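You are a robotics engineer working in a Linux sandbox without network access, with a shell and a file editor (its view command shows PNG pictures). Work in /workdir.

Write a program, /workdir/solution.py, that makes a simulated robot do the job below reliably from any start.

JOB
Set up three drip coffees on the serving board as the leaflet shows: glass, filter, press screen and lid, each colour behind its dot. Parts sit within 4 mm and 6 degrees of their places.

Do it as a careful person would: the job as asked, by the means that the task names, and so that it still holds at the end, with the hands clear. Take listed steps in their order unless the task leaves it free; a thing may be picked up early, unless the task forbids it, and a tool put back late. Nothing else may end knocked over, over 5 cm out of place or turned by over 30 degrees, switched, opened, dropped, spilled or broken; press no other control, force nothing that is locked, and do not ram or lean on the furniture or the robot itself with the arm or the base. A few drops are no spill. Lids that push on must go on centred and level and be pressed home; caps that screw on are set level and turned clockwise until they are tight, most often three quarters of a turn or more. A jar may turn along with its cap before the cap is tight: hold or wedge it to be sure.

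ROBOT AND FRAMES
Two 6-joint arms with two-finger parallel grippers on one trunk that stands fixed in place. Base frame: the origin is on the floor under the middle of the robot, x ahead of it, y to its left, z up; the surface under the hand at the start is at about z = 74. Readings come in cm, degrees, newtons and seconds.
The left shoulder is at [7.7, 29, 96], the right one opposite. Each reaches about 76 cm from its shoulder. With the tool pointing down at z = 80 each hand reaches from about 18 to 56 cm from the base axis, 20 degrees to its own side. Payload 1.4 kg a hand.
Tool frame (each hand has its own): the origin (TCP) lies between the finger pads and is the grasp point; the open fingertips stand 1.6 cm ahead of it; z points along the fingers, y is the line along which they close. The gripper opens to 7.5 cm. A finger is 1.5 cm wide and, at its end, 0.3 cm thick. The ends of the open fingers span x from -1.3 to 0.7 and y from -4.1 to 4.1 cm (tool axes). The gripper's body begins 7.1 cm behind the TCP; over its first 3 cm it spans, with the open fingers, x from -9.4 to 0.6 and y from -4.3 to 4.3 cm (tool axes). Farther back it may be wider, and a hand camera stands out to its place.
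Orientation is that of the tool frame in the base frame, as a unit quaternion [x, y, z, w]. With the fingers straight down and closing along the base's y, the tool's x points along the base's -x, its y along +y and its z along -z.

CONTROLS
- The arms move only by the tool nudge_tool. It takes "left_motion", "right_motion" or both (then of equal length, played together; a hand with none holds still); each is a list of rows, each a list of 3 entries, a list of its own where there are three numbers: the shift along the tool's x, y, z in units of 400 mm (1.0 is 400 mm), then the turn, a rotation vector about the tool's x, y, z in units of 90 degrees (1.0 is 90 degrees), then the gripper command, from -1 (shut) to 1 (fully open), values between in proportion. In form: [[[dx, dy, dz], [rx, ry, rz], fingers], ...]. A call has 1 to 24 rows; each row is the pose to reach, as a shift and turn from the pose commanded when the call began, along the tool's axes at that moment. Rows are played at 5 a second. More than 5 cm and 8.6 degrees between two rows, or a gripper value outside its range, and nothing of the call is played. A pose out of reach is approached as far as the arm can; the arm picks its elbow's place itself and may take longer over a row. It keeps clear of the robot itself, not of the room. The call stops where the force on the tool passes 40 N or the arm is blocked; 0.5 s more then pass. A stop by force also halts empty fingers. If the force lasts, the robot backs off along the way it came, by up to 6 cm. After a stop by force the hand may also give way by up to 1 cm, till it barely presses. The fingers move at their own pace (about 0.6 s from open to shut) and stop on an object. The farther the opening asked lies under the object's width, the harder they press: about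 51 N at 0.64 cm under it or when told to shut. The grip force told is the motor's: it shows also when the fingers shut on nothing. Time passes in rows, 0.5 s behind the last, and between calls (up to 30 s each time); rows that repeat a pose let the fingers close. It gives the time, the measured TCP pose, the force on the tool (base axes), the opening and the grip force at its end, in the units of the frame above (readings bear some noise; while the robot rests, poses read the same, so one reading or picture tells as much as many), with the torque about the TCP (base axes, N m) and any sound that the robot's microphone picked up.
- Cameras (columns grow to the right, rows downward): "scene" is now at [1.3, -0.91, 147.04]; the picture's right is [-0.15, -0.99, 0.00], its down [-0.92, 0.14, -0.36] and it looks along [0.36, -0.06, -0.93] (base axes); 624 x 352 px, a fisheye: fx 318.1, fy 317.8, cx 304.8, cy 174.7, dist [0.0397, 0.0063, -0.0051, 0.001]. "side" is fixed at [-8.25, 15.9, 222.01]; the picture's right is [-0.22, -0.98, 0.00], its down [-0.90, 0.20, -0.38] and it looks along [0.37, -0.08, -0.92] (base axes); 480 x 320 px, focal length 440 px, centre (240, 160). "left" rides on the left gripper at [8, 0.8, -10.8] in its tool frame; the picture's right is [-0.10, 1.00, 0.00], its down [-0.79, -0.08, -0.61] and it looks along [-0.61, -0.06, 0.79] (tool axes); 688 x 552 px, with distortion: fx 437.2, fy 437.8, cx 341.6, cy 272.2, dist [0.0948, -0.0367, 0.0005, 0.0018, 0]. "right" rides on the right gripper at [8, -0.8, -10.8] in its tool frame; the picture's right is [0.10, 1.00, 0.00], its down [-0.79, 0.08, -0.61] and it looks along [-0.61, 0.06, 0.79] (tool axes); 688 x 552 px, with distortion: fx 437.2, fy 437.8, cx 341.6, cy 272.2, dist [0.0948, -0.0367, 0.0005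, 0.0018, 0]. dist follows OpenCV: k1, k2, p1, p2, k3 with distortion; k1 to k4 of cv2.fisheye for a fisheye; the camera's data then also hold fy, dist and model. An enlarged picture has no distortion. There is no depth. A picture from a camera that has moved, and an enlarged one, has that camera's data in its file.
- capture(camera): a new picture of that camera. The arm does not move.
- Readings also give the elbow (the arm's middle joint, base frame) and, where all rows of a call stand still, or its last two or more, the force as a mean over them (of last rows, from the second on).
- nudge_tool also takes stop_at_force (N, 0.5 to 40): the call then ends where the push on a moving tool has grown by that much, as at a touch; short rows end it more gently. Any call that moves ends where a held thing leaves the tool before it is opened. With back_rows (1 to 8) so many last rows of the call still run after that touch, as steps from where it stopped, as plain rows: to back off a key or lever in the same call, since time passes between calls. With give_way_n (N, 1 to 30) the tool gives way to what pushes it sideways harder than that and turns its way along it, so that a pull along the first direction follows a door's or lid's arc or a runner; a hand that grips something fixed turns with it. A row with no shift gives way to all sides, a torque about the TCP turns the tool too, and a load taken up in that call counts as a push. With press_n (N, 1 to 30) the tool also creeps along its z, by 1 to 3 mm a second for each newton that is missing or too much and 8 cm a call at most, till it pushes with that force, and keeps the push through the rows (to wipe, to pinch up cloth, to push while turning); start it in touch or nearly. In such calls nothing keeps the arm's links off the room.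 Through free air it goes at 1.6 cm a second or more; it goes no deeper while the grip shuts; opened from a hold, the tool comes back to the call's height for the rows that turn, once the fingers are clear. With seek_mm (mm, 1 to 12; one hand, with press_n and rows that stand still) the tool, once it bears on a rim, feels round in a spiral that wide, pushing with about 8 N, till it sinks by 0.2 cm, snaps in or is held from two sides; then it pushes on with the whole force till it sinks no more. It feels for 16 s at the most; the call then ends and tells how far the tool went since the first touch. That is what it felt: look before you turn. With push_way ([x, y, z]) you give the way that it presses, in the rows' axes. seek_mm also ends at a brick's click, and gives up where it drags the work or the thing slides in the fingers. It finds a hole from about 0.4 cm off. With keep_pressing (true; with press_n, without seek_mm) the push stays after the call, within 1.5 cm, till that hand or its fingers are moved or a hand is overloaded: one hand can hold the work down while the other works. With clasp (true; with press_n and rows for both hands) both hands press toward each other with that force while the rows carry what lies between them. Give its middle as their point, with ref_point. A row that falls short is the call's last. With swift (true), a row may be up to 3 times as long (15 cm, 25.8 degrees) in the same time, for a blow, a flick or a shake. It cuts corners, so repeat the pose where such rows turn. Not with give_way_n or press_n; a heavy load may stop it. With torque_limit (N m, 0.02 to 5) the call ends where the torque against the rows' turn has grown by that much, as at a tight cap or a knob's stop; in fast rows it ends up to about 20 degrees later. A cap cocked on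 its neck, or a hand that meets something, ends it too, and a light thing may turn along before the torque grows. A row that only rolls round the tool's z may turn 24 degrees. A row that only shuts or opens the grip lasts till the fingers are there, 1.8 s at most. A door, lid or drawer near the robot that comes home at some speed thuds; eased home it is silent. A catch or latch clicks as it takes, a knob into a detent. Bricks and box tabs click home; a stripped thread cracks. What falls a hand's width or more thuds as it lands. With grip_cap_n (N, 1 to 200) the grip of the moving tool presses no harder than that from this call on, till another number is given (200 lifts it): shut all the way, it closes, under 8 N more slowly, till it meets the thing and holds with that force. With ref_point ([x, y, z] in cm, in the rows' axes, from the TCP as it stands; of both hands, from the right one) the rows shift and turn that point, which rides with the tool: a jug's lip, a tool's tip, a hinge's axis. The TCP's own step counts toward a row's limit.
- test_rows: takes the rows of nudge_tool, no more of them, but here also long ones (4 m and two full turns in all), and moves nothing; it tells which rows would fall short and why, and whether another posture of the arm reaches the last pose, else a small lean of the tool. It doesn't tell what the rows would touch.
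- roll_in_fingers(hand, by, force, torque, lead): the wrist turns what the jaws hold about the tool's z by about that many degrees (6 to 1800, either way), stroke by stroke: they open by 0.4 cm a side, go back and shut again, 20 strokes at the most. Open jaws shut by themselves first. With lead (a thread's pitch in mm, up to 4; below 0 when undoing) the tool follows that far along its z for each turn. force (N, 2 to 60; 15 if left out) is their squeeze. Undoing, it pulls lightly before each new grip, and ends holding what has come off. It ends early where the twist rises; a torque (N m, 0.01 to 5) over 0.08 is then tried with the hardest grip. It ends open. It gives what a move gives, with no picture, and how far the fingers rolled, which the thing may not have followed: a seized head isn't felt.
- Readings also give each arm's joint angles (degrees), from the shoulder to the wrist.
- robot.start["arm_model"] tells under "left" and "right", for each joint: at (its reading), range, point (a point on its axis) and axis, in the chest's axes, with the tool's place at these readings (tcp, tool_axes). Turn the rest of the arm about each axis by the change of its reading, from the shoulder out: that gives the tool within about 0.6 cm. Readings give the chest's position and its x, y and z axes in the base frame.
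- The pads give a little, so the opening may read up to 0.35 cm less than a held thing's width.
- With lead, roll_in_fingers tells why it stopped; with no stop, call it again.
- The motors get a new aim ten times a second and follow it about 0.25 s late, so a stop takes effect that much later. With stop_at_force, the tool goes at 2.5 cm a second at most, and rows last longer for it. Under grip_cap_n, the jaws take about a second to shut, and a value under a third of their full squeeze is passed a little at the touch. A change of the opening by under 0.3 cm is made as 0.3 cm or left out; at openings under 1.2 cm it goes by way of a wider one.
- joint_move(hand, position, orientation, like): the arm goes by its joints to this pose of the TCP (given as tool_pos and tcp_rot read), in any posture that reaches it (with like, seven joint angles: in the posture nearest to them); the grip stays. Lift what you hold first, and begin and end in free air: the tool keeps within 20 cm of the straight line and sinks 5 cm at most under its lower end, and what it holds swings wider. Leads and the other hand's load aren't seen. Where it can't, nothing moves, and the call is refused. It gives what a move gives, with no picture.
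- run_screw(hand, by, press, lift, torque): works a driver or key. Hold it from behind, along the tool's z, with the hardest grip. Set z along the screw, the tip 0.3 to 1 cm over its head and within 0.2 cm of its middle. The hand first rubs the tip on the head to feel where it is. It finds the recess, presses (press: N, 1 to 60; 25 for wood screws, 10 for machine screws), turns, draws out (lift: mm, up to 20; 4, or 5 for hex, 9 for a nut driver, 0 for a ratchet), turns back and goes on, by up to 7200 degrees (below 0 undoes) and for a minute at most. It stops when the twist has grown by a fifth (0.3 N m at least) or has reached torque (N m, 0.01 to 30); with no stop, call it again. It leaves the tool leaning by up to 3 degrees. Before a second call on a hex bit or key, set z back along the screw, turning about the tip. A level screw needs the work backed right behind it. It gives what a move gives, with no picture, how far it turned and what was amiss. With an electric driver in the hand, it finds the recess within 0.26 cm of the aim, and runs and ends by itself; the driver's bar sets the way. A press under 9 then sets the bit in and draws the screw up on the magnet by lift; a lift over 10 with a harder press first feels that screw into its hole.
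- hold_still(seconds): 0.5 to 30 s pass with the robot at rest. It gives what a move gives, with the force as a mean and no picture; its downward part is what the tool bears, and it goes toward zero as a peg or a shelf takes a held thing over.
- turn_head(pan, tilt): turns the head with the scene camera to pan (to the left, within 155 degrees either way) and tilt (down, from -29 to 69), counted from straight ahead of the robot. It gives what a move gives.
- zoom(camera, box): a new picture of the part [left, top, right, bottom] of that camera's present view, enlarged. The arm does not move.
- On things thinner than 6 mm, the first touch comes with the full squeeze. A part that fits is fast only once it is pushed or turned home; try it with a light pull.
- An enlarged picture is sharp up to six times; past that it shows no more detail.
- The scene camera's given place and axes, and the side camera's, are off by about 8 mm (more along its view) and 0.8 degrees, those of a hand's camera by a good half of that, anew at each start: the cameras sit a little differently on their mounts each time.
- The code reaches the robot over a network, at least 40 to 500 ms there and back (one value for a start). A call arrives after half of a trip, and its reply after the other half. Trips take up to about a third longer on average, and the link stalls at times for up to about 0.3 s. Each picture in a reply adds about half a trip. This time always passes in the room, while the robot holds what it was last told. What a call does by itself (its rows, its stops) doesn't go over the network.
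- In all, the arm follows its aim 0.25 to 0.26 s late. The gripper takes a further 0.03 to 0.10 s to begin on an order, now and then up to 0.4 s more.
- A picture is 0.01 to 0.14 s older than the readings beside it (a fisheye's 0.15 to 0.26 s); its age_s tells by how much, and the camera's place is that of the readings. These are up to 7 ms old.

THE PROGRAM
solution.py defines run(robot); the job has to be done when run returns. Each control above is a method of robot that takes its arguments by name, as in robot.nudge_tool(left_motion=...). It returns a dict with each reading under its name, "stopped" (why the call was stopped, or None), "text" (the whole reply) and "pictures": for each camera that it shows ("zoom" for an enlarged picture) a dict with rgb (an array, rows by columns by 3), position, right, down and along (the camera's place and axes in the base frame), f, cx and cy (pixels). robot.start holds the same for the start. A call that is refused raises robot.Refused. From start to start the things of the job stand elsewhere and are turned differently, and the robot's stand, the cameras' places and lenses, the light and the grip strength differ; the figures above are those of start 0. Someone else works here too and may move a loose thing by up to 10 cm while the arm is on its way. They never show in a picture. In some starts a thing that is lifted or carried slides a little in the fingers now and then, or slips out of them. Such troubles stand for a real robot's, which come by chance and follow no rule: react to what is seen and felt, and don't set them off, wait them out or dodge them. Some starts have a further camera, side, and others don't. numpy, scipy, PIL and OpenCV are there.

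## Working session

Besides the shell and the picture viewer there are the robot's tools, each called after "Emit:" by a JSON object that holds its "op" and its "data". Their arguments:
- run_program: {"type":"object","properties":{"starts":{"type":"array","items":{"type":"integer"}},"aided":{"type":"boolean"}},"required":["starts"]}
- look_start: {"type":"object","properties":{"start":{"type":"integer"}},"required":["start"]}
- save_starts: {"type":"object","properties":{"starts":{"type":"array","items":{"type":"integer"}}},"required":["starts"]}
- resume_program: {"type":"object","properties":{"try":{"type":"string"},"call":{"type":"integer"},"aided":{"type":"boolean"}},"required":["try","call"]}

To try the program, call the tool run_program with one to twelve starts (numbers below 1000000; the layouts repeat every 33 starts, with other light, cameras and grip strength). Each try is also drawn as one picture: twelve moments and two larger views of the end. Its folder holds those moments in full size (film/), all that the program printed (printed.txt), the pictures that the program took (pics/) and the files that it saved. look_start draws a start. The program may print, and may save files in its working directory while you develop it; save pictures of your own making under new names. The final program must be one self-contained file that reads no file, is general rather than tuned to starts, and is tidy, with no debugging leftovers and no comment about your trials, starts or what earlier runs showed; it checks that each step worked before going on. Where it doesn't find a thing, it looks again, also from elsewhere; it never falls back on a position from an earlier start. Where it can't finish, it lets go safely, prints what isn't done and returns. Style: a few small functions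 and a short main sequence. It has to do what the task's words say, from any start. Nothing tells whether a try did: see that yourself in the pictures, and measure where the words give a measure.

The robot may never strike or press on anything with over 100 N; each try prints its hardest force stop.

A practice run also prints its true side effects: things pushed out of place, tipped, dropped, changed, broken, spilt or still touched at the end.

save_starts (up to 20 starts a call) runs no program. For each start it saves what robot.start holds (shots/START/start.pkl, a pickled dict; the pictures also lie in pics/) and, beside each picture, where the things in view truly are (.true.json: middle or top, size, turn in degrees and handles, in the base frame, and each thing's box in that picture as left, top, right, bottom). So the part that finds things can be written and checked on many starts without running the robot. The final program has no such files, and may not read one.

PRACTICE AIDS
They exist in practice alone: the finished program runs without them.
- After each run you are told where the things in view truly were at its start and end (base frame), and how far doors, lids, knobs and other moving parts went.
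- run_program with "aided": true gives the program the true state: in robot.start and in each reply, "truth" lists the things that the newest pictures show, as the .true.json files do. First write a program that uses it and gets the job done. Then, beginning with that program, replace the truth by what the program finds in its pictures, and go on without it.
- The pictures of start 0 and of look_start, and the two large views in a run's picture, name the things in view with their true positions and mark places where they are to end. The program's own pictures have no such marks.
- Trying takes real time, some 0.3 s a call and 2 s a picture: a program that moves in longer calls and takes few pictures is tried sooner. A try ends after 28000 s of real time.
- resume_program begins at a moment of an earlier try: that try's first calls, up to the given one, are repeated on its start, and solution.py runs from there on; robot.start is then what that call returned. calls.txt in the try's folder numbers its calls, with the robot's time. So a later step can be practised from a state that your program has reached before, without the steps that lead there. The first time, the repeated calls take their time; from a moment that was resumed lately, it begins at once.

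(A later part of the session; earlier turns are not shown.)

```bash
cd /workdir && ls && wc -l src/*.py dev/*.py && cat build.sh && cat src/00*.py src/10_shapes.py src/20_vision.py
```

```text
build.sh
dev
pics
runs
shots
solution.py
src
start0
tmp
  185 src/10_shapes.py
  203 src/20_vision.py
  102 src/30_survey.py
  131 src/40_arm.py
   86 src/50_plan.py
  142 src/60_hands.py
  133 src/70_job.py
   53 dev/base.py
   25 dev/bench.py
   59 dev/debug.py
   25 dev/e1.py
   31 dev/e2.py
   10 dev/e3.py
   13 dev/e4.py
   81 dev/geo.py
   31 dev/lib.py
   27 dev/plansim.py
    3 dev/show.py
   42 dev/tools.py
 1382 total
#!/bin/sh
cd /workdir
if [ "$1" = final ]; then cat src/*.py > solution.py; else cat src/*.py dev/debug.py > solution.py; fi
python3 -c "import solution"
"""Set up three drip coffees: glasses, filters, press screens and lids, in the leaflet's order.

All parts are round, so they are found by matching the outlines of their known shapes to the
edges in a picture. The head camera lays out the table and checks every step; the hand cameras
steer each grasp and each placing. Lengths are in cm, angles in degrees, poses are 4 x 4.
"""
from collections import namedtuple
from dataclasses import dataclass, replace
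from functools import cached_property
from itertools import product

import cv2
import numpy as np
from numpy.lib.stride_tricks import sliding_window_view
from numpy.linalg import inv, norm
from scipy.spatial.transform import Rotation

# ---------------------------------------------------------------- shapes

TABLE = 74.0
UP = np.array([0.0, 0.0, 1.0])
HUES = {"red": 0.0, "yellow": 45.0, "blue": 218.0}
ORDER, COLOURED = ("glass", "filter", "screen", "lid"), ("filter", "lid")

# hull: (radius, height) from the foot up.
# rings: (radius, height, side, half); side 1 is darker inside, -1 darker outside, 0 either;
#        half 1 shows only toward the viewer, -1 only away from the viewer, 0 all round.
# walls: (radius, height, radius, height, side) of the stretches whose silhouette shows.
Shape = namedtuple("Shape", "hull rings walls")
SHAPES = {
    "glass": Shape(
        [(2.2, 0), (2.4, 0.2), (2.9, 7.5)],
        [(2.9, 7.5, 1, 0), (2.62, 7.5, -1, 0), (2.4, 0.2, 0, 1)],
        [(2.41, 0.3, 2.88, 7.2, 0)]),
    "filter": Shape(
        [(2.1, 0), (2.37, 0.25), (2.37, 0.59), (3.75, 0.6), (3.9, 0.9), (2.7, 0.91), (2.7, 5.45),
         (2.8, 5.55), (2.8, 5.8)],
        [(2.55, 5.8, 1, 0), (2.8, 5.8, 0, -1), (3.9, 0.9, 0, 0)],
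        [(2.7, 1.2, 2.7, 5.4, 0)]),
    "screen": Shape(
        [(2.1, 0), (2.3, 0.15), (2.3, 0.65), (0.3, 0.66), (0.3, 1.8), (0.7, 2.0), (0.7, 3.2)],
        [(2.3, 0.65, 0, 0), (2.18, 0.65, 0, 0), (2.3, 0.15, 0, 1), (0.7, 3.15, 0, -1)],
        [(0.3, 0.7, 0.3, 1.8, 0), (0.7, 2.0, 0.7, 3.1, 0)]),
    "lid": Shape(
        [(2.15, 0), (2.33, 0.2), (2.33, 0.69), (2.9, 0.7), (2.9, 0.9), (2.0, 1.17), (0.55, 1.3),
         (0.75, 1.65), (0.75, 2.7), (0.65, 2.8)],
        [(2.9, 0.9, 0, 0), (2.9, 0.7, 0, 1), (0.7, 2.77, 1, -1)],
        [(0.75, 1.65, 0.75, 2.7, 1)]),
}
COFFEE = 2.4
BOARD_HALF, BOARD_TOP = np.array([6.0, 15.75]), 2.2
RECESSES = [(1.0, 10.5), (1.0, 0.0), (1.0, -10.5)]
RECESS_RADIUS, DOT_RADIUS, DOT_X = 2.61, 1.05, -4.25

# Silhouette of one finger in the tool frame, y counted outward from its pad.
FINGER = np.array([
    (0.63, 2.40, -5.2), (0.63, 1.90, -3.8), (0.64, 1.35, -2.5), (0.65, 0.93, -1.5),
    (0.65, 0.66, -0.5), (0.66, 0.49, 0.5), (0.66, 0.31, 1.45), (0.6, 0.29, 1.6), (0.6, 0.04, 1.6),
    (-0.49, 0.0, 1.3), (-1.52, 0.02, 0.3), (-2.59, 0.06, -1.0), (-4.27, 0.10, -2.5)])


def pose_of(place=(0, 0, 0), axes=np.eye(3)):
    pose = np.eye(4)
    pose[:3, :3], pose[:3, 3] = axes, place
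    return pose


def turn(vector):
    return Rotation.from_rotvec(vector, degrees=True).as_matrix()


def spin_of(pose):
    return Rotation.from_matrix(pose[:3, :3]).as_rotvec(degrees=True)


def about(pivot, axes, shift=0.0):
    """The motion that turns about a point and then shifts."""
    return pose_of(pivot - axes @ pivot + shift, axes)


def apply(pose, points):
    return np.asarray(points, float) @ pose[:3, :3].T + pose[:3, 3]


def unit(vectors):
    return vectors / (norm(vectors, axis=-1, keepdims=True) + 1e-9)


def bearing(vector):
    return np.degrees(np.arctan2(vector[1], vector[0]))


def ring(radius, height, side=0, middle=(0, 0), toward=0.0, span=360):
    """Edge samples of a level arc, as rows of point, tangent and dark side."""
    count = max(6, int(radius * span / 12))
    angle = np.radians(toward + span * ((np.arange(count) + 0.5) / count - 0.5))
    cos, sin, one = np.cos(angle), np.sin(angle), np.ones(count)
    return np.c_[middle[0] + radius * cos, middle[1] + radius * sin, height * one,
                 -sin, cos, 0 * one, side * one]


def line(start, end, side=0):
    """Edge samples of a straight edge; side 1 is darker on its left."""
    way = np.subtract(end, start)
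    count = max(2, int(norm(way) / 0.25))
    points = start + ((np.arange(count) + 0.5) / count)[:, None] * way
    return np.c_[points, np.tile([*unit(way), side], (count, 1))]


def round_edges(shape, eye):
    toward = bearing(eye)
    edges = [ring(r, z, side, toward=toward + 180 * (half < 0), span=170 if half else 360)
             for r, z, side, half in shape.rings]
    for r0, z0, r1, z1, side in shape.walls:
        level = r0 + (r1 - r0) * (eye[2] - z0) / (z1 - z0)
        graze = np.arccos(np.clip(level / norm(eye[:2]), -1, 1))
        for sign in (1, -1):
            angle = np.radians(toward) + sign * graze
            out = np.array([np.cos(angle), np.sin(angle), 0])
            edges.append(line(r0 * out + z0 * UP, r1 * out + z1 * UP, side * sign))
    return edges


def board_edges(eye):
    corners = [np.r_[BOARD_HALF * s, BOARD_TOP] for s in ((-1, -1), (1, -1), (1, 1), (-1, 1))]
    edges = [line(a, b, int(np.cross(b - a, eye - a)[2] > 0))
             for a, b in zip(corners, corners[1:] + corners[:1])]
    for x, y in RECESSES:
        edges += [ring(RECESS_RADIUS, BOARD_TOP, 1, (x, y)), ring(DOT_RADIUS, BOARD_TOP, 0, (DOT_X, y))]
    return edges


def finger_outlines(gap):
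    return [(FINGER + [0, gap / 2, 0]) * [1, sign, 1] for sign in (1, -1)]


@dataclass(eq=False)
class Thing:
    """A part, the board or a pair of open fingers; a part's origin is the middle of its foot."""
    kind: str
    pose: np.ndarray
    colour: str = ""

    @property
    def place(self):
        return self.pose[:3, 3]

    @property
    def size(self):
        """Radius and height of a part."""
        return np.max(SHAPES[self.kind].hull, axis=0)

    def moved(self, motion):
        return replace(self, pose=motion @ self.pose)

    def edges(self, eye):
        eye = apply(inv(self.pose), eye)
        if self.kind == "board":
            edges = board_edges(eye)
        elif self.kind == "fingers":
            edges = [line(a, b, side) for outline, side in zip(finger_outlines(7.5), (1, -1))
                     for a, b in zip(outline, outline[1:])]
        else:
            edges = round_edges(SHAPES[self.kind], eye)
        edges = np.vstack(edges)
        return np.c_[apply(self.pose, edges[:, :3]), edges[:, 3:6] @ self.pose[:3, :3].T, edges[:, 6]]

    def hides(self, points, eye, margin):
        """Which points this thing, grown by the margin, hides from the eye."""
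        hidden = np.zeros(len(points), bool)
        if self.kind not in SHAPES:
            return hidden
        points, eye = apply(inv(self.pose), points), apply(inv(self.pose), eye)
        rays, middle = unit(eye - points), UP * self.size[1] / 2
        near = norm(np.cross(middle - points, rays), axis=1) < 5.5
        points, rays = points[near], rays[near]
        lengths = ((middle - points) * rays).sum(1)[:, None] + np.arange(-5, 5, 0.15)
        path = points[:, None] + np.clip(lengths, 0.1, norm(eye - points, axis=1)[:, None])[..., None] * rays[:, None]
        radii, heights = np.transpose(SHAPES[self.kind].hull)
        out = np.hypot(path[..., 0], path[..., 1])
        solid = out < np.interp(path[..., 2], heights, radii + margin, 0, 0)
        if self.kind == "filter":
            solid &= (out > 2.4) | (path[..., 2] < COFFEE)
        hidden[near] = solid.any(1)
        return hidden

# ---------------------------------------------------------------- matching outlines to pictures

# share of the outline that lies on edges; merit is that less a toll for an unlikely motion
Match = namedtuple("Match", "motion share merit")


def camera_pose(picture):
    axes = np.transpose([picture["right"], picture["down"], picture["along"]])
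    return pose_of(picture["position"], Rotation.from_matrix(axes).as_matrix())


def to_pixels(picture, points):
    """Pixels of points given in the camera's own frame."""
    depth = np.maximum(points[..., 2], 1e-3)
    x, y = points[..., 0] / depth, points[..., 1] / depth
    r2 = x * x + y * y + 1e-12
    if picture.get("model") == "fisheye":
        angle = np.arctan(np.sqrt(r2))
        gain = angle * np.polyval([*picture["dist"][::-1], 1], angle ** 2) / np.sqrt(r2)
        x, y = x * gain, y * gain
    elif "dist" in picture:
        k1, k2, p1, p2, k3 = picture["dist"]
        gain = np.polyval([k3, k2, k1, 1], np.minimum(r2, 1.5))
        x, y = (x * gain + 2 * p1 * x * y + p2 * (r2 + 2 * x * x),
                y * gain + 2 * p2 * x * y + p1 * (r2 + 2 * y * y))
    return np.stack([x * picture["f"] + picture["cx"],
                     y * picture.get("fy", picture["f"]) + picture["cy"]], -1)


def sample(image, pixels):
    pixels = pixels.astype(np.float32)
    return cv2.remap(image, pixels[..., 0], pixels[..., 1], cv2.INTER_LINEAR, borderMode=cv2.BORDER_REPLICATE)


class View:
    """A picture, the pose of its camera, and the pixels that the gripper leaves free."""

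    def __init__(self, picture, pose):
        self.picture, self.pose = picture, pose
        self.image = cv2.GaussianBlur(picture["rgb"].astype(np.float32), (0, 0), 0.8)
        self.free = np.pad(np.ones(np.subtract(self.image.shape[:2], 6), np.uint8), 3)

    @property
    def eye(self):
        return self.pose[:3, 3]

    def pixels(self, points):
        return to_pixels(self.picture, apply(inv(self.pose), points))

    def scale(self, point):
        """Pixels per cm at a point."""
        return self.picture["f"] / max(apply(inv(self.pose), point)[2], 1.0)

    def shows(self, points):
        return sample(self.free, self.pixels(points)[None])[0] > 0 if len(points) else np.zeros(0, bool)

    def outline(self, things, others=()):
        """The edge samples of the things that lie in the picture and that no thing hides."""
        found = []
        for thing in things:
            edges = thing.edges(self.eye)
            edges = edges[self.shows(edges[:, :3])]
            for other in (*things, *others):
                edges = edges[~other.hides(edges[:, :3], self.eye, -0.04 if other is thing else 0.12)]
            found.append(edges)
        return np.vstack(found)

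    def trace(self, edges):
        """Pixels of edge samples, and the unit normals that point to their left."""
        pixels = self.pixels(edges[:, :3])
        along = unit(self.pixels(edges[:, :3] + 0.01 * edges[:, 3:6]) - pixels)
        return pixels, along[:, ::-1] * [1, -1]

    @cached_property
    def edge_maps(self):
        """Edge evidence at half size for 16 directions: darker that way, then either way."""
        small = cv2.pyrDown(self.image)
        level = cv2.GaussianBlur(small.mean(2), (0, 0), 3)[..., None] + 40
        gx, gy = (cv2.Sobel(small, -1, *d) / level for d in ((1, 0), (0, 1)))
        maps = np.zeros((32, *small.shape[:2]), np.float32)
        for k, angle in enumerate(np.arange(16) * np.pi / 8):
            across = gx * np.float32(np.cos(angle)) + gy * np.float32(np.sin(angle))
            slant = norm(gy * np.float32(np.cos(angle)) - gx * np.float32(np.sin(angle)), axis=2)
            for index, step in ((k, -across.sum(2) / 3 ** 0.5), (k + 16, norm(across, axis=2))):
                step = np.maximum(step - slant, 0)
                maps[index] = cv2.dilate(step / (step + 0.5), np.ones((3, 3)))
        maps[:, self.free[::2, ::2] == 0] = 0.15
        return maps

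    def best_shift(self, edges, reach):
        """Score and pixel shift of the best overlay of the edges within reach pixels."""
        pixels, normals = self.trace(edges)
        normals = normals * np.where(edges[:, 6:] < 0, -1, 1)
        kinds = np.round(np.arctan2(normals[:, 1], normals[:, 0]) * 8 / np.pi).astype(int) % 16
        half = int(reach / 2) + 1
        _, height, width = self.edge_maps.shape
        total = np.full((2 * half + 1, 2 * half + 1), 0.15 * len(edges), np.float32)
        for kind, (x, y) in zip(kinds + 16 * (edges[:, 6] == 0), np.round(pixels / 2).astype(int) - half):
            x0, y0, x1, y1 = max(x, 0), max(y, 0), min(x + len(total), width), min(y + len(total), height)
            if x0 < x1 and y0 < y1:
                total[y0 - y:y1 - y, x0 - x:x1 - x] += self.edge_maps[kind, y0:y1, x0:x1] - 0.15
        _, score, _, at = cv2.minMaxLoc(cv2.blur(total, (2, 2)) + total)
        return score / 2 / max(len(edges), 1), 2.0 * (np.array(at) - half)

    def nearest_edges(self, edges, reach):
        """For each sample: pixels along its normal to the likeliest edge, and that edge's contrast."""
        pixels, normals = self.trace(edges)
        offsets = np.arange(-reach - 1.5, reach + 1.6, 0.5)
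        lines = pixels[:, None] + offsets[:, None] * normals[:, None]
        along = normals[:, None, ::-1] * [1, -1]
        profile = sum(sample(self.image, lines + k * along) for k in (-1.5, 0, 1.5)) / 3
        step = (profile[:, :-4] - profile[:, 4:]) / (profile.mean((1, 2))[:, None, None] + 40)
        side = edges[:, 6:]
        step = np.where(side == 0, norm(step, axis=2), side * step.sum(2) / 3 ** 0.5)
        before, middle, after, offsets = step[:, :-2], step[:, 1:-1], step[:, 2:], offsets[3:-3]
        peaks = np.where((middle > before) & (middle >= after), np.maximum(middle, 0), 0)
        best = np.arange(len(edges)), (np.sqrt(peaks) * np.exp(-(offsets / reach) ** 2)).argmax(1)
        fine = 0.25 * (before - after) / np.minimum(before - 2 * middle + after, -1e-6)
        return offsets[best[1]] + np.clip(fine[best], -0.5, 0.5), peaks[best]

    def colour_at(self, points):
        """Name of the colour that most of the points show, or "" if there is none."""
        rgb = sample(self.image, self.pixels(points)[None])
        hue, saturation, _ = cv2.cvtColor(rgb, cv2.COLOR_RGB2HSV)[0].T
        shares = {name: np.mean((abs((hue - at + 180) % 360 - 180) < 20) & (saturation > 0.4))
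                  for name, at in HUES.items()}
        name = max(shares, key=shares.get)
        return name if shares[name] > 0.5 else ""


def moved_edges(edges, motion):
    return np.c_[apply(motion, edges[:, :3]), edges[:, 3:6] @ motion[:3, :3].T, edges[:, 6]]


def refine(view, outline, motion, spread, reaches):
    """Move an outline as one body, from a first motion on, till it lies on the picture's edges.

    spread tells how far off it may be: cm along x, y, z and degrees about them.
    """
    if len(outline) < 12:
        return Match(motion, 0.0, 0.0)
    origin = outline[:, :3].mean(0)
    for reach in reaches:
        edges = moved_edges(outline, motion)
        offsets, contrast = view.nearest_edges(edges, reach)
        pixels, normals = view.trace(edges)
        slopes = ((view.pixels(edges[:, :3] + 0.01 * np.eye(3)[:, None]) - pixels) * normals).sum(2).T / 0.01
        pivot = apply(motion, origin)
        slopes = np.c_[slopes, np.radians(np.cross(edges[:, :3] - pivot, slopes))]
        gone = np.r_[pivot - origin, spin_of(motion)]
        prior, step = 1 / np.square(spread), np.zeros(6)
        for _ in range(6):
            weights = contrast / (contrast + 0.1) / (1 + ((offsets - slopes @ step) / (reach / 3)) ** 2)
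            step = np.linalg.solve(slopes.T * weights @ slopes + np.diag(prior),
                                   slopes.T * weights @ offsets - prior * gone)
        motion = about(pivot, turn(step[3:]), step[:3]) @ motion
    share = np.mean(contrast / (contrast + 0.05) * np.exp(-(offsets - slopes @ step) ** 2))
    return Match(motion, share, share - 0.015 * prior @ (gone + step) ** 2)


def best_match(view, things, others, motions, spread, reaches):
    """The best fit from several first motions, the first of which decides what is in sight."""
    outline = view.outline([thing.moved(motions[0]) for thing in things], others)
    outline = moved_edges(outline, inv(motions[0]))
    return max((refine(view, outline, motion, spread, reaches) for motion in motions), key=lambda match: match.merit)


def locate(view, things, others=(), reach=2.0, depth=1.5, lean=4.0, spread=None):
    """Search for the things around where they are thought to be, then refine the best guesses.

    They may be reach cm off across the view, depth cm along it, and lean by lean degrees.
    """
    edges = view.outline(things, others)
    if len(edges) < 12:
        return Match(np.eye(4), 0.0, 0.0)
    middle = np.median(edges[:, :3], axis=0)
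    ray, scale = unit(middle - view.eye), view.scale(middle)
    level = unit(np.cross(ray, UP))
    guesses = []
    for far, pitch, roll in product(steps(depth, 0.5), steps(lean, 3.0), steps(lean, 4.0)):
        motion = about(middle, turn(pitch * level + roll * ray), far * ray)
        score, shift = view.best_shift(moved_edges(edges[::len(edges) // 200 + 1], motion), reach * scale)
        aim = middle + view.pose[:3, :2] @ shift / scale
        swing = turn(np.degrees(np.cross(ray, unit(aim - view.eye))))
        guesses.append((score, about(view.eye, swing) @ motion))
    guesses.sort(key=lambda guess: -guess[0])
    spread = spread or [max(reach, depth)] * 3 + [lean, lean, lean if things[-1].kind == "board" else 0.2]
    match = best_match(view, things, others, [motion for _, motion in guesses[:8]], spread, (5, 3, 2))
    for _ in range(3):
        pivot, last = apply(match.motion, middle), match
        hops = [about(pivot, turn(pitch * min(lean, 2.0) * level), (far * ray + 3 * drop * np.cross(ray, level) / scale))
                for far, pitch, drop in product((0, -0.4, 0.4), (0, -1, 1), (0, -1, 1)) if abs(pitch) + abs(drop) < 2]
        match = best_match(view, things, others, [hop @ match.motion for hop in hops], spread, (3, 2, 1.5))
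        if match.merit < last.merit + 0.02:
            break
    return best_match(view, things, others, [match.motion], spread, (2, 1.5, 1.5))


def steps(limit, step):
    count = int(np.ceil(limit / step - 0.3))
    return step * np.arange(-count, count + 1)
cat: 'src/00*.py': No such file or directory
```

```bash
cd /workdir && cat src/30_survey.py src/40_arm.py
```

```text
# ---------------------------------------------------------------- finding things on the table

UPRIGHT = [3, 3, 0.02, 0.1, 0.1, 0.1]
CELLS = np.array(list(product(np.arange(24, 84, 6.0), np.arange(-66, 67, 6.0), [TABLE])))
LEAST_SHARE = {"filter": 0.42, "glass": 0.45, "lid": 0.4, "screen": 0.4}


def slide_to(view, thing, shift):
    """The motion along the table that moves a thing's picture by so many pixels."""
    ray = thing.place + view.pose[:3, :2] @ shift / view.scale(thing.place) - view.eye
    return pose_of(view.eye + ray * (thing.place[2] - view.eye[2]) / ray[2] - thing.place)


def find_board(view, load, slack):
    """The board, or None; load stands on it, in its frame, and slack scales its height and lean."""
    guesses = []
    for x, y, yaw in product((40, 50, 60), (-12, 0, 12), range(-24, 25, 3)):
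        board = Thing("board", pose_of((x, y, TABLE), turn(yaw * UP)))
        score, shift = view.best_shift(board.edges(view.eye)[::4], 7 * view.scale(board.place))
        guesses.append((score, board.moved(slide_to(view, board, shift))))
    board = max(guesses, key=lambda guess: guess[0])[1]
    match = locate(view, [board], [part.moved(board.pose) for part in load], 1.5, 3 * slack, 2 * slack,
                   spread=[3, 3, 3 * slack, 2 * slack, 2 * slack, 3])
    return board.moved(match.motion) if match.share > 0.35 else None


def shown_colour(view, part):
    """The colour of a filter's wall or of a lid's top."""
    toward = bearing(apply(inv(part.pose), view.eye))
    spots = (ring(2.7, 3.0, toward=toward, span=100) if part.kind == "filter"
             else ring(2.0, 1.17, toward=toward, span=200))
    return view.colour_at(apply(part.pose, spots[:, :3]))


def candidates(view, kind, cells):
    """Parts of a kind that may stand in these cells of the table, with how well each fits."""
    for cell in cells:
        part = Thing(kind, pose_of(cell))
        score, shift = view.best_shift(view.outline([part])[::2], 3.8 * view.scale(cell))
        if score < 0.22:
            continue
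        starts = [slide_to(view, part, shift + nudge) for nudge in ((0, 0), (0, 3), (0, -3))]
        match = best_match(view, [part], (), starts, UPRIGHT, (3, 2, 1.5, 1.5))
        part = part.moved(match.motion)
        if kind in COLOURED:
            part.colour = shown_colour(view, part)
        if match.share > LEAST_SHARE[kind] and (part.colour or kind not in COLOURED):
            yield match.share, part, view


def stands_free(part, things, margin):
    """Whether a part's footprint keeps a margin from those of the things."""
    for thing in things:
        local = apply(inv(thing.pose), part.place)[:2]
        room = (abs(local) - BOARD_HALF).max() if thing.kind == "board" else norm(local) - thing.size[0]
        if room < part.size[0] + margin:
            return False
    return True


def find_parts(views, wanted, known):
    """Those of the wanted (kind, colour) pairs that the views show standing beside the known things."""
    off_centre = [abs(view.pixels(CELLS) / view.free.shape[::-1] - 0.5).max(1) for view in views]
    cells = [CELLS[(np.argmin(off_centre, 0) == k) & (off < 0.5)] for k, off in enumerate(off_centre)]
    wanted, found = list(wanted), []
    for kind in [kind for kind in LEAST_SHARE if kind in dict(wanted)]:
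        options = [option for view, own in zip(views, cells) for option in candidates(view, kind, own)]
        for _, part, view in sorted(options, key=lambda option: -option[0]):
            if ((kind, part.colour) in wanted and stands_free(part, known + found, -1.2)
                    and len(view.outline([part], known + found)) > 0.5 * len(view.outline([part]))):
                wanted.remove((kind, part.colour))
                found.append(part)
    return found


class Head:
    def __init__(self, robot):
        self.robot, self.mount, self.pan, self.scene = robot, np.eye(4), None, None

    def views(self, pan, aims, half):
        """Enlarged views round the aims, reaching half pixels of the plain picture to each side."""
        if pan != self.pan:
            self.robot.turn_head(pan=pan, tilt=58)
            self.pan, self.scene = pan, self.robot.capture(camera="scene")["pictures"]["scene"]
        scene = self.scene
        middles = View(scene, camera_pose(scene) @ self.mount).pixels(aims)
        views = []
        for x, y in np.clip(middles, half, np.subtract(scene["rgb"].shape[1::-1], half)).tolist():
            picture = self.robot.zoom(camera="scene", box=[x - half, y - half, x + half, y + half])["pictures"]["zoom"]
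            views.append(View(picture, camera_pose(picture) @ self.mount))
        return views

    def level(self, views, board):
        """Correct the camera's pose so that the board lies flat on the table; gives the board."""
        fix = about(views[0].eye, turn(np.degrees(np.cross(board.pose[:3, 2], UP))))
        fix = pose_of(UP * (TABLE - apply(fix, board.place)[2])) @ fix
        self.mount = self.mount @ inv(views[0].pose) @ fix @ views[0].pose
        for view in views:
            view.pose = fix @ view.pose
        return board.moved(fix)


# ---------------------------------------------------------------- an arm with its camera

FULL_STRETCH = 51.35


class Setback(Exception):
    """A step went wrong in a way that a fresh look at the table may mend."""


def tool_axes(heading, tilt):
    """Fingers pointing down, then tilted forward along a heading; they close level."""
    return Rotation.from_euler("ZY", [heading, 180 - tilt], degrees=True).as_matrix()


def between(start, goal, share):
    return about(start[:3, 3], turn(share * spin_of(goal @ inv(start))), share * (goal - start)[:3, 3]) @ start


def apart(a, b):
    """Distance and angle between two poses."""
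    return norm((a - b)[:3, 3]), norm(spin_of(inv(a) @ b))


def shifted(pose, shift):
    return pose_of(shift) @ pose


class Arm:
    """Poses are where the tool truly is: the motors' reading plus the error that the camera saw."""

    def __init__(self, robot, name):
        self.robot, self.name = robot, name
        self.side = 1 if name == "left" else -1
        self.shoulder = np.array([6.0, 30.0 * self.side, 96.0])
        self.rest = pose_of((22, 48 * self.side, 98), tool_axes(40 * self.side, 10))
        self.error = np.eye(4)
        self.opening = 7.5
        self.held = self.source = None
        self.note(robot.start)
        self.mount = self.given_mount = None

    def note(self, reply):
        axes = Rotation.from_quat(reply[self.name + "_tcp_rot"]).as_matrix()
        self.reading = pose_of(reply[self.name + "_tool_pos"], axes)
        self.gap = reply[self.name + "_finger_gap"]

    @property
    def pose(self):
        return about(self.reading[:3, 3], self.error[:3, :3], self.error[:3, 3]) @ self.reading

    def correct(self, motion):
        """Take in that fixed things appeared moved by this motion."""
        true = inv(motion) @ self.pose
        self.error = pose_of((true - self.reading)[:3, 3], true[:3, :3] @ self.reading[:3, :3].T)

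    def look(self):
        picture = self.robot.capture(camera=self.name)["pictures"][self.name]
        self.reading = camera_pose(picture) @ inv(self.given_mount)
        view = View(picture, self.pose @ self.mount)
        for outline in finger_outlines(self.gap):
            corners = np.vstack([outline, outline[0] - 2 * UP, outline[-1] + (-4, 0, -4)])
            hull = cv2.convexHull(view.pixels(apply(self.pose, corners)).astype(np.int32))
            cv2.fillPoly(view.free, [hull], 0)
            cv2.polylines(view.free, [hull], True, 0, 9)
        view.free[int(view.pixels(apply(self.pose, (0.7, 0, -6.0)))[1]):] = 0
        return view

    def calibrate(self):
        """Find how the camera sits on the gripper from the outline of the open fingers."""
        picture = self.robot.capture(camera=self.name)["pictures"][self.name]
        self.mount = self.given_mount = inv(self.reading) @ camera_pose(picture)
        view, fingers = View(picture, self.mount), Thing("fingers", np.eye(4))
        match = locate(view, [fingers], reach=1.6, depth=1.2, lean=0, spread=[0.7] * 6)
        if match.share > 0.4:
            self.mount = inv(match.motion) @ self.mount
        return match.share > 0.4

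    def as_read(self, pose):
        return pose_of(pose[:3, 3] - self.error[:3, 3], self.error[:3, :3].T @ pose[:3, :3])

    def stretch(self, pose):
        """Distance from the shoulder to the wrist's first joint."""
        pose = self.as_read(pose)
        wrist = apply(pose, (-4.4, 0, -16.67))
        out = unit((wrist - self.shoulder) * (1, 1, 0))
        along = unit(out * (pose[:3, 2] @ out) + UP * pose[2, 2])
        return norm(wrist - 7.38 * along - self.shoulder - 2 * out)

    def within_reach(self, pose):
        """The pose, drawn toward the shoulder as far as the arm's length asks."""
        for _ in range(3):
            excess = max(self.stretch(pose) - FULL_STRETCH, 0)
            pose = shifted(pose, excess * unit((self.shoulder - pose[:3, 3]) * (1, 1, 0)))
        return pose

    def rows(self, poses):
        moves = [inv(self.reading) @ self.as_read(self.within_reach(pose)) for pose in poses]
        return {self.name + "_motion": [[(move[:3, 3] / 40).tolist(), (spin_of(move) / 90).tolist(),
                                         self.opening / 3.75 - 1] for move in moves]}

    def reaches(self, poses):
        return "fall short" not in self.robot.test_rows(**self.rows(poses))["text"]

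    def move(self, *goals, pace=4.0):
        """Go along straight lines through the goals, at pace cm a row, easing out at the end."""
        poses = [self.pose]
        for goal in goals:
            start = poses[-1]
            distance, angle = apart(start, goal)
            count = int(max(distance / pace, angle / 7)) + 1
            poses += [between(start, goal, (k + 1) / count) for k in range(count)]
        poses[-1:] = [between(poses[-2], poses[-1], 0.7), poses[-1]]
        for first in range(1, len(poses), 24):
            part = poses[first:first + 24]
            reply = self.robot.nudge_tool(**self.rows(part))
            self.note(reply)
            if reply["stopped"] or apart(self.pose, self.within_reach(part[-1]))[0] > 0.9 and first + 24 < len(poses):
                raise Setback(f"the {self.name} arm did not get there ({reply['stopped'] or 'out of reach'})")

    def settle(self, *goals):
        """Move slowly, and make up for what the joints' friction left undone."""
        self.move(*goals, pace=1.5)
        for _ in range(2):
            if apart(self.pose, goals[-1])[0] > 0.16:
                self.move(goals[-1])

    def set_fingers(self, opening, **options):
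        self.opening = opening
        self.note(self.robot.nudge_tool(**self.rows([self.pose] * 5), **options))
```

```bash
cd /workdir && cat src/50_plan.py src/60_hands.py
```

```text
# ---------------------------------------------------------------- planning

# Heights of the grasp over the part's foot, the gap read there, the openings before and after,
# the foot's height over the foot of what bears the part, and how far the part dips into that.
Grip = namedtuple("Grip", "height highest width before after seat dip")
GRIPS = {"glass": Grip(5.0, 6.5, 5.5, 7.5, 7.5, 1.2, 1.0),
         "filter": Grip(2.9, 5.2, 5.4, 7.5, 7.5, 6.9, 0.6),
         "screen": Grip(2.85, 2.9, 1.3, 4.5, 2.1, COFFEE, 3.4),
         "lid": Grip(2.5, 2.8, 1.4, 4.5, 4.5, 5.1, 0.7)}
PAD, CAMERA = np.array([-0.15, 0.0, 0.9]), np.array([8.7, 0.0, -11.7])
Plan = namedtuple("Plan", "cost arm part grasp goal release")


def hand_balls(opening):
    """The gripper and its camera as rows of centre and radius, in the tool frame."""
    balls = [(*point, 0.2) for outline in finger_outlines(opening) for point in outline]
    balls += [(x, y, z, 1.2) for x in (-8.5, -4.5, -0.4) for y in (-5, -2.5, 0, 2.5, 5) for z in (-8, -11)]
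    return np.array(balls + [(*CAMERA, 2.6), (4.5, 0, -12.0, 2.2)])


def clearance(balls, pose, obstacles):
    """The least room between the balls, carried to a pose, and the things that stand about."""
    points, room = apply(pose, balls[:, :3]), np.inf
    for thing in obstacles:
        local = apply(inv(thing.pose), points)
        if thing.kind == "board":
            aside, over = (abs(local[:, :2]) - BOARD_HALF).max(1), local[:, 2] - BOARD_TOP
        else:
            radii, heights = np.transpose(SHAPES[thing.kind].hull)
            widest = np.interp(local[:, 2] - balls[:, 3] - 0.5, heights, np.maximum.accumulate(radii[::-1])[::-1])
            aside, over = np.hypot(*local[:, :2].T) - widest, local[:, 2] - heights[-1]
        room = min(room, (np.hypot(np.maximum(aside, 0), np.maximum(over, 0)) - balls[:, 3]).min())
    return room


def best_hold(arm, kind, middle, tilt, lift, obstacles):
    """Cost and tool pose of the best way to have the pads at a point, with reach left to lift."""
    radial, balls, options = bearing(middle - arm.shoulder), hand_balls(GRIPS[kind].before), [(np.inf, None)]
    for swing in (0, 12, -12, 24, -24, 36, -36):
        axes = tool_axes(radial + swing, tilt)
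        pose = pose_of(middle - axes @ PAD, axes)
        stretch = arm.stretch(shifted(pose, lift * UP))
        room = clearance(balls, pose, obstacles) if stretch < FULL_STRETCH else 0
        if room > 0.3:
            options.append((abs(swing) / 12 + 4 * max(2.5 - room, 0) ** 2 + 1.5 * max(stretch - 48.5, 0) ** 2, pose))
    return min(options, key=lambda option: option[0])


def plans_for(arm, part, goal, things):
    """The ways in which an arm can bring a part to a goal; upright at both ends, it keeps one tilt."""
    others = [thing for thing in things if thing.kind == "board"
              or min(norm((thing.place - place)[:2]) for place in (part.place, goal[:3, 3])) > 2]
    grip = GRIPS[part.kind]
    for tilt in range(15, 67, 3):
        camera_drop = (tool_axes(0, tilt) @ (PAD - CAMERA))[2]
        height = max(grip.height, camera_drop + 2.2)
        if height > grip.highest:
            return
        taking, grasp = best_hold(arm, part.kind, part.place + height * UP, tilt, 0.5, others)
        if grasp is not None:
            giving, release = best_hold(arm, part.kind, goal[:3, 3] + height * UP, tilt, grip.dip + 1.5, others)
            if release is not None:
                yield Plan(taking + giving + ((tilt - 27) / 8) ** 2, arm, part, grasp, goal, release)


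def route(arm, goal, obstacles, lowest=0.0):
    """Waypoints to a goal that keep off the shoulder and rise over what stands in the way."""
    balls, start = hand_balls(max(arm.gap, arm.opening)), arm.pose
    if arm.held:
        rim = ring(arm.held.size[0] - 0.2, 0.2)[::8, :3]
        balls = np.vstack([balls, np.c_[apply(arm.held.pose, rim), np.full(len(rim), 0.2)]])
    count = int(max(apart(start, goal)[0] / 2.5, apart(start, goal)[1] / 6)) + 2
    nearest = min(33, *(norm((pose[:3, 3] - arm.shoulder)[:2]) for pose in (start, goal)))
    path, heights = [], []
    for share in np.linspace(0, 1, count):
        pose = between(start, goal, share)
        out = (pose[:3, 3] - arm.shoulder) * (1, 1, 0)
        path.append(shifted(pose, unit(out) * max(nearest - norm(out), 0) - pose[2, 3] * UP))
        height = max(pose[2, 3], lowest)
        while height < 104 and clearance(balls, arm.within_reach(shifted(path[-1], height * UP)), obstacles) < 2.2:
            height += 0.7
        heights.append(height)
    slopes = 2.0 * np.maximum(abs(np.arange(count)[:, None] - np.arange(count)) - 1, 0)
    return [shifted(pose, height * UP) for pose, height in zip(path, (heights - slopes).max(1))] + [goal]


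# ---------------------------------------------------------------- taking and placing

SQUEEZE = 22


def backward(pose):
    return -unit(pose[:3, 2] * (1, 1, 0))


def lean_between(a, b):
    """The turn, as a rotation vector, that brings the upright axis of pose a onto that of pose b."""
    return np.degrees(np.cross(a[:3, 2], b[:3, 2]))


def misfit(part, seat):
    """How far a part is beside its seat, how far over it, and by how much it leans."""
    offset = apply(inv(seat), part.place)
    return norm(offset[:2]), offset[2], norm(lean_between(part.pose, seat))


def is_seated(part, seat):
    aside, over, lean = misfit(part, seat)
    return aside < 0.4 and abs(over) < 0.35 and lean < 4.5


def sight(arm, view, things, others, reach):
    """Find things of known place in a view and correct the arm's pose by them; gives their shift."""
    others = [thing for thing in others if thing not in things] + ([arm.held.moved(arm.pose)] if arm.held else [])
    match = locate(view, things, others, reach, min(reach, 2.0), min(2 * reach, 6.0))
    if match.share < 0.3:
        raise Setback(f"the {things[0].kind} is not where it was")
    arm.correct(match.motion)
    view.pose = inv(match.motion) @ view.pose
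    return norm(things[0].moved(match.motion).place - things[0].place)


def holds(arm):
    return arm.held is not None and abs(arm.gap - GRIPS[arm.held.kind].width) < 0.6


def watch_hold(arm, others=()):
    """Take a picture and measure in it how the held part lies in the fingers."""
    if not holds(arm):
        raise Setback(f"the {arm.held.kind} is not in the fingers")
    view = arm.look()
    pose, view.pose = view.pose, arm.mount
    others = [thing.moved(inv(arm.pose)) for thing in others]
    match = locate(view, [arm.held], others, 1.0, 0.5, 6.0, spread=[0.5, 0.1, 0.5, 1.5, 6.0, 1.5])
    if match.share > 0.3:
        arm.held = arm.held.moved(match.motion)
    view.pose = pose
    return view


def rise(arm, height):
    arm.move(shifted(arm.pose, height * UP), pace=1.5)


def take(arm, part, grasp, things):
    """Grasp a part and lift it."""
    usual_error = arm.error
    above = (part.place[2] + part.size[1] + 1.8 - grasp[2, 3]) * UP
    arm.opening = GRIPS[part.kind].before
    arm.move(*route(arm, shifted(grasp, above + 2.5 * UP + 3 * backward(grasp)), things))
    view = arm.look()
    if sight(arm, view, [part], things, 3.5) > 2.5 or part.colour and shown_colour(view, part) != part.colour:
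        raise Setback(f"the {part.kind} has been moved")
    arm.move(shifted(grasp, above), shifted(grasp, 0.6 * UP), pace=1.5)
    sight(arm, arm.look(), [part], things, 0.6)
    arm.settle(grasp)
    if apart(arm.pose, grasp)[0] > 0.6:
        raise Setback(f"the fingers did not get round the {part.kind}")
    arm.set_fingers(0, grip_cap_n=SQUEEZE)
    held = part.moved(inv(arm.pose))
    arm.held, arm.source = held.moved(pose_of((0, -held.place[1], 0))), (part.pose, grasp, arm.error)
    if not holds(arm):
        raise Setback(f"the fingers missed the {part.kind}")
    rise(arm, 3)
    arm.error = usual_error


def carrying_pose(arm, release, seat, height):
    """The tool pose, near the planned one, that has the held part square over its seat."""
    part = arm.held.moved(release)
    return about(part.place, turn(lean_between(part.pose, seat)), apply(seat, height * UP) - part.place) @ release


def lower_into(arm, seat, release, base, things):
    """Line the held part up with its seat by the things of base, lower it, and tell if it got there."""
    dip, reach = GRIPS[arm.held.kind].dip, 3.5
    for _ in range(5):
        sight(arm, watch_hold(arm), base, things, reach)
        goal, reach = carrying_pose(arm, release, seat, dip + 1.0), 0.6
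        distance, angle = apart(arm.pose, goal)
        if distance < 0.4 and angle < 2:
            break
        arm.move(goal, pace=1.5)
    else:
        raise Setback(f"the {arm.held.kind} cannot be lined up")
    arm.settle(carrying_pose(arm, release, seat, dip + 0.3))
    arm.move(carrying_pose(arm, release, seat, 0), pace=0.6)
    sight(arm, watch_hold(arm, base), base, things, 0.5)
    report(arm.held.moved(arm.pose), seat)
    return is_seated(arm.held.moved(arm.pose), seat)


def let_go(arm):
    """Open the fingers and draw them clear; gives the part as it was left."""
    part, arm.held = arm.held.moved(arm.pose), None
    arm.set_fingers(GRIPS[part.kind].after)
    straight = shifted(arm.pose, 4.5 * UP)
    arm.move(straight, shifted(straight, 4 * backward(straight)), pace=1.5)
    return part


def put(arm, seat, release, base, things):
    """Set the held part into its seat; gives the part as the hand camera then sees it."""
    hover = GRIPS[arm.held.kind].dip + 3.5
    arm.move(*route(arm, shifted(carrying_pose(arm, release, seat, hover), 2 * backward(release)), things))
    for _ in range(3):
        if lower_into(arm, seat, release, base, things):
            break
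        rise(arm, hover - 1)
    else:
        raise Setback(f"the {arm.held.kind} does not go into its place")
    part = let_go(arm)
    view = arm.look()
    sight(arm, view, base, things + [part], 1.0)
    return part.moved(locate(view, [part], things, 0.6, 0.5, 3.0).motion)


def put_back(arm, things):
    """Return the held part to where it was taken from."""
    rise(arm, 4)
    usual_error, (place, grasp, arm.error) = arm.error, arm.source
    arm.move(*route(arm, carrying_pose(arm, grasp, place, 4), things))
    watch_hold(arm)
    arm.move(*[carrying_pose(arm, grasp, place, height) for height in (2, 0.1)], pace=0.8)
    let_go(arm)
    arm.error = usual_error
```

```bash
cd /workdir && cat src/70_job.py dev/debug.py
```

```text
# ---------------------------------------------------------------- the job

RELAY_SPOTS = [pose_of((34, y, TABLE)) for y in (0, 7, -7, 14, -14)]


class Bench:
    """What is known of the table: the board, the stack in each recess, and the loose parts."""

    def __init__(self, robot):
        self.head = Head(robot)
        self.arms = [Arm(robot, "left"), Arm(robot, "right")]
        self.board, self.colours, self.stacks, self.loose = None, [], [[], [], []], []

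    @property
    def placed(self):
        return [part for stack in self.stacks for part in stack]

    @property
    def things(self):
        return [self.board] + self.placed + self.loose if self.board else []

    def wanted(self):
        return [(kind, colour if kind in COLOURED else "")
                for colour, stack in zip(self.colours, self.stacks) for kind in ORDER[len(stack):]]

    def next_part(self, station):
        """The next part of a station, as it is to sit."""
        stack, kind = self.stacks[station], ORDER[len(self.stacks[station])]
        under = stack[:2][-1].pose if stack else self.board.pose @ pose_of((*RECESSES[station], 0))
        return Thing(kind, under @ pose_of(GRIPS[kind].seat * UP), self.colours[station] if kind in COLOURED else "")

    def open_stations(self, kind):
        return [station for station, stack in enumerate(self.stacks) if len(stack) == ORDER.index(kind)]

    def park(self, arms):
        for arm in arms:
            if apart(arm.pose, arm.rest)[0] > 5:
                arm.move(*route(arm, arm.rest, self.things, lowest=94))

    def sees(self, view, part):
        others = [other for other in self.placed if other is not part]
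        match = locate(view, [part], others, 0.8, 0.0, 3.0, spread=[0.4, 0.4, 0.15, 4.0, 4.0, 0.2])
        seen = part.moved(match.motion)
        probe(view, part, seen, match)
        return seen if match.share > 0.45 and (not part.colour or shown_colour(view, seen) == part.colour) else None

    def read_stack(self, view, station):
        stack = self.stacks[station]
        if stack:
            self.sees(view, stack[-1])
        if len(stack) < len(ORDER):
            seen = self.sees(view, self.next_part(station))

    def survey(self):
        self.park(self.arms)
        views = self.head.views(0, [(50, y, 76) for y in (0, 38, -38)], 105)
        if self.board is None:
            self.board = self.head.level(views, find_board(views[0], [], 1.0))
            self.colours = [views[0].colour_at(apply(self.board.pose, ring(0.5, BOARD_TOP, 0, (DOT_X, y))[:, :3]))
                            for _, y in RECESSES]
        for station in range(3):
            self.read_stack(views[0], station)
        self.loose = find_parts(views, self.wanted(), [self.board] + self.placed)

    def plans(self, part, goal):
        return [plan for arm in self.arms for plan in plans_for(arm, part, goal, self.things)]

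    def options(self, kind):
        """Plans with their stations, the best first: far stations before near ones, relays last."""
        jobs = [(part, self.next_part(station), station) for station in self.open_stations(kind)
                for part in self.loose if part.kind == kind and part.colour in ("", self.colours[station])]
        direct = [(plan.cost - 0.7 * abs(goal.place[1] - 50 * np.sign(part.place[1] - self.board.place[1])), plan, station)
                  for part, goal, station in jobs for plan in self.plans(part, goal.pose) if plan.cost < 13]
        yield from [option[1:] for option in sorted(direct, key=lambda option: option[0])]
        relays = []
        for (part, goal, _), spot in product(jobs, RELAY_SPOTS):
            resting = replace(part, pose=spot)
            if stands_free(resting, self.things, 2.0):
                onward = min([plan.cost for plan in self.plans(resting, goal.pose)], default=np.inf)
                relays += [(plan.cost + onward, plan) for plan in self.plans(part, spot) if onward < 13]
        yield from [(plan, None) for _, plan in sorted(relays, key=lambda option: option[0])]

    def bring(self, kind):
        """Bring one part of a kind to its place, or to a spot from where it can get there."""
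        plan, station = next((option for option in self.options(kind)
                              if option[0].arm.reaches([option[0].grasp, option[0].release])), (None, None))
        if plan is None:
            raise Setback(f"no {kind} is found within reach")
        arm = plan.arm
        self.park([other for other in self.arms if other is not arm])
        take(arm, plan.part, plan.grasp, self.things)
        self.loose.remove(plan.part)
        base = ([] if station is None else self.stacks[station][:2][::-1]) + [self.board]
        part = put(arm, plan.goal, plan.release, base, self.things)
        if station is None:
            self.loose.append(replace(part, pose=plan.goal))
        elif is_seated(part, plan.goal):
            self.stacks[station].append(self.next_part(station))
        else:
            raise Setback(f"the {kind} sits askew")

    def recover(self):
        for arm in self.arms:
            if holds(arm):
                put_back(arm, self.things)
            arm.held = None
            if apart(arm.pose, arm.rest)[0] > 5:
                arm.set_fingers(max(arm.opening, arm.gap + 0.8) if arm.gap < 6.7 else 7.5)
                rise(arm, 6)

    def complete(self, kind):
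        for _ in range(3):
            try:
                while self.open_stations(kind):
                    self.bring(kind)
            except Setback as setback:
                print(f"Looking again: {setback}.")
                self.recover()
            self.survey()
            if not self.open_stations(kind):
                return True
        return False


def run(robot):
    bench = Bench(robot)
    bench.survey()
    for arm in bench.arms:
        arm.calibrate()
    if not all(bench.complete(kind) for kind in ORDER):
        print("Not done:", bench.wanted())


# ======== development wrapper
import pickle,traceback,time,sys
np.set_printoptions(precision=2,suppress=True,linewidth=200)
LOG=[];FITS=[];OUT=[];PICS=[];ARMS=[]
def say(*a): OUT.append(' '.join(str(x) for x in a))
def rv(m): return Rotation.from_matrix(m[:3,:3]).as_rotvec(degrees=True)
class Proxy:
    def __init__(s,r): s.r=r;s.start=r.start;s.Refused=r.Refused;s.n=0
    def __getattr__(s,name):
        def f(**k):
            r=getattr(s.r,name)(**k);s.n+=1
            e={a:b for a,b in r.items() if a not in('pictures','arm_model')};e.update(n=s.n,name=name,args=k);LOG.append(e)
            for c,p in r.get('pictures',{}).items():
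                p['id']=len(PICS);p['call']=s.n;PICS.append(dict(p,rgb=cv2.imencode('.jpg',p['rgb'],[1,97,cv2.IMWRITE_JPEG_SAMPLING_FACTOR,cv2.IMWRITE_JPEG_SAMPLING_FACTOR_444])[1]))
            if name=='nudge_tool':
                h='left' if 'left_motion' in k else 'right'
                say(f"{s.n:3d} t{r['t']:.0f} {h[0]} rows {len(k[h+'_motion'])}",np.array(r[h+'_tool_pos']),'F',np.array(r[h+'_ft_force']),'gap',r[h+'_finger_gap'],r[h+'_finger_force'],r['stopped'] or '','SHORT' if 'out of reach' in r['text'] else '',r.get('sound') or r.get('sounds') or '')
            return r
        return f
_locate=locate
def locate(view,things,others=(),*a,**k):
    m=_locate(view,things,others,*a,**k)
    who=sys._getframe(1).f_code.co_name
    FITS.append(dict(pic=view.picture['id'],pose=view.pose.copy(),free=np.packbits(view.free),things=[(t.kind,t.pose,t.colour) for t in things],others=[(t.kind,t.pose,t.colour) for t in others],a=a,k=k,match=tuple(m),who=who))
    say(f"      fit{len(FITS)-1} {who} {things[0].kind} share {m.share:.2f} m {m.merit:.2f}",apply(m.motion,things[0].place)-things[0].place,rv(m.motion).round(1))
    return m
_correct=Arm.correct
def correct(self,motion):
    _correct(self,motion);say('        err',self.error[:3,3],rv(self.error).round(1))
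Arm.correct=correct
_take=take
def take(arm,part,grasp,*a):
    say('TAKE',arm.name,part.kind,part.colour,part.place,'tilt %.0f'%np.degrees(np.arccos(-grasp[2,2])),'head %.0f'%bearing(grasp[:3,2]));return _take(arm,part,grasp,*a)
_put=put
def put(arm,seat,release,*a):
    say('PUT',seat[:3,3],'head %.0f'%bearing(release[:3,2]));p=_put(arm,seat,release,*a)
    if p is not None: say('  placed',apply(inv(seat),p.place),lean_between(seat,p.pose).round(1))
    return p
def report(p,seat): say('  at release',apply(inv(seat),p.place),lean_between(seat,p.pose).round(1))
def probe(view,part,seen,m): say('  probe',part.kind,part.colour,'%.2f'%m.share,np.array(misfit(seen,part.pose)),shown_colour(view,seen) if part.colour else '')
PRESET=0
_wanted=Bench.wanted
def wanted(self):
    if PRESET and not self.placed:
        for k in ORDER[:PRESET]:
            for i in range(3): self.stacks[i].append(self.next_part(i))
    return _wanted(self)
Bench.wanted=wanted
_print=print
def print(*a): say('PRINT',*a);_print(*a)
_run=run
def run(robot):
    t0=time.process_time();P=Proxy(robot)
    try: _run(P)
    except Exception: say(traceback.format_exc());_print(traceback.format_exc()[-400:])
    _print('calls',P.n,'pics',len(PICS),'cpu %.0f'%(time.process_time()-t0))
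    pickle.dump(dict(log=LOG,fits=FITS,pics=PICS),open('log.pkl','wb'));open('out.txt','w').write('\n'.join(OUT)+'\n')
```

```bash
cd /workdir && ./build.sh && echo ok
```

```text
ok
```

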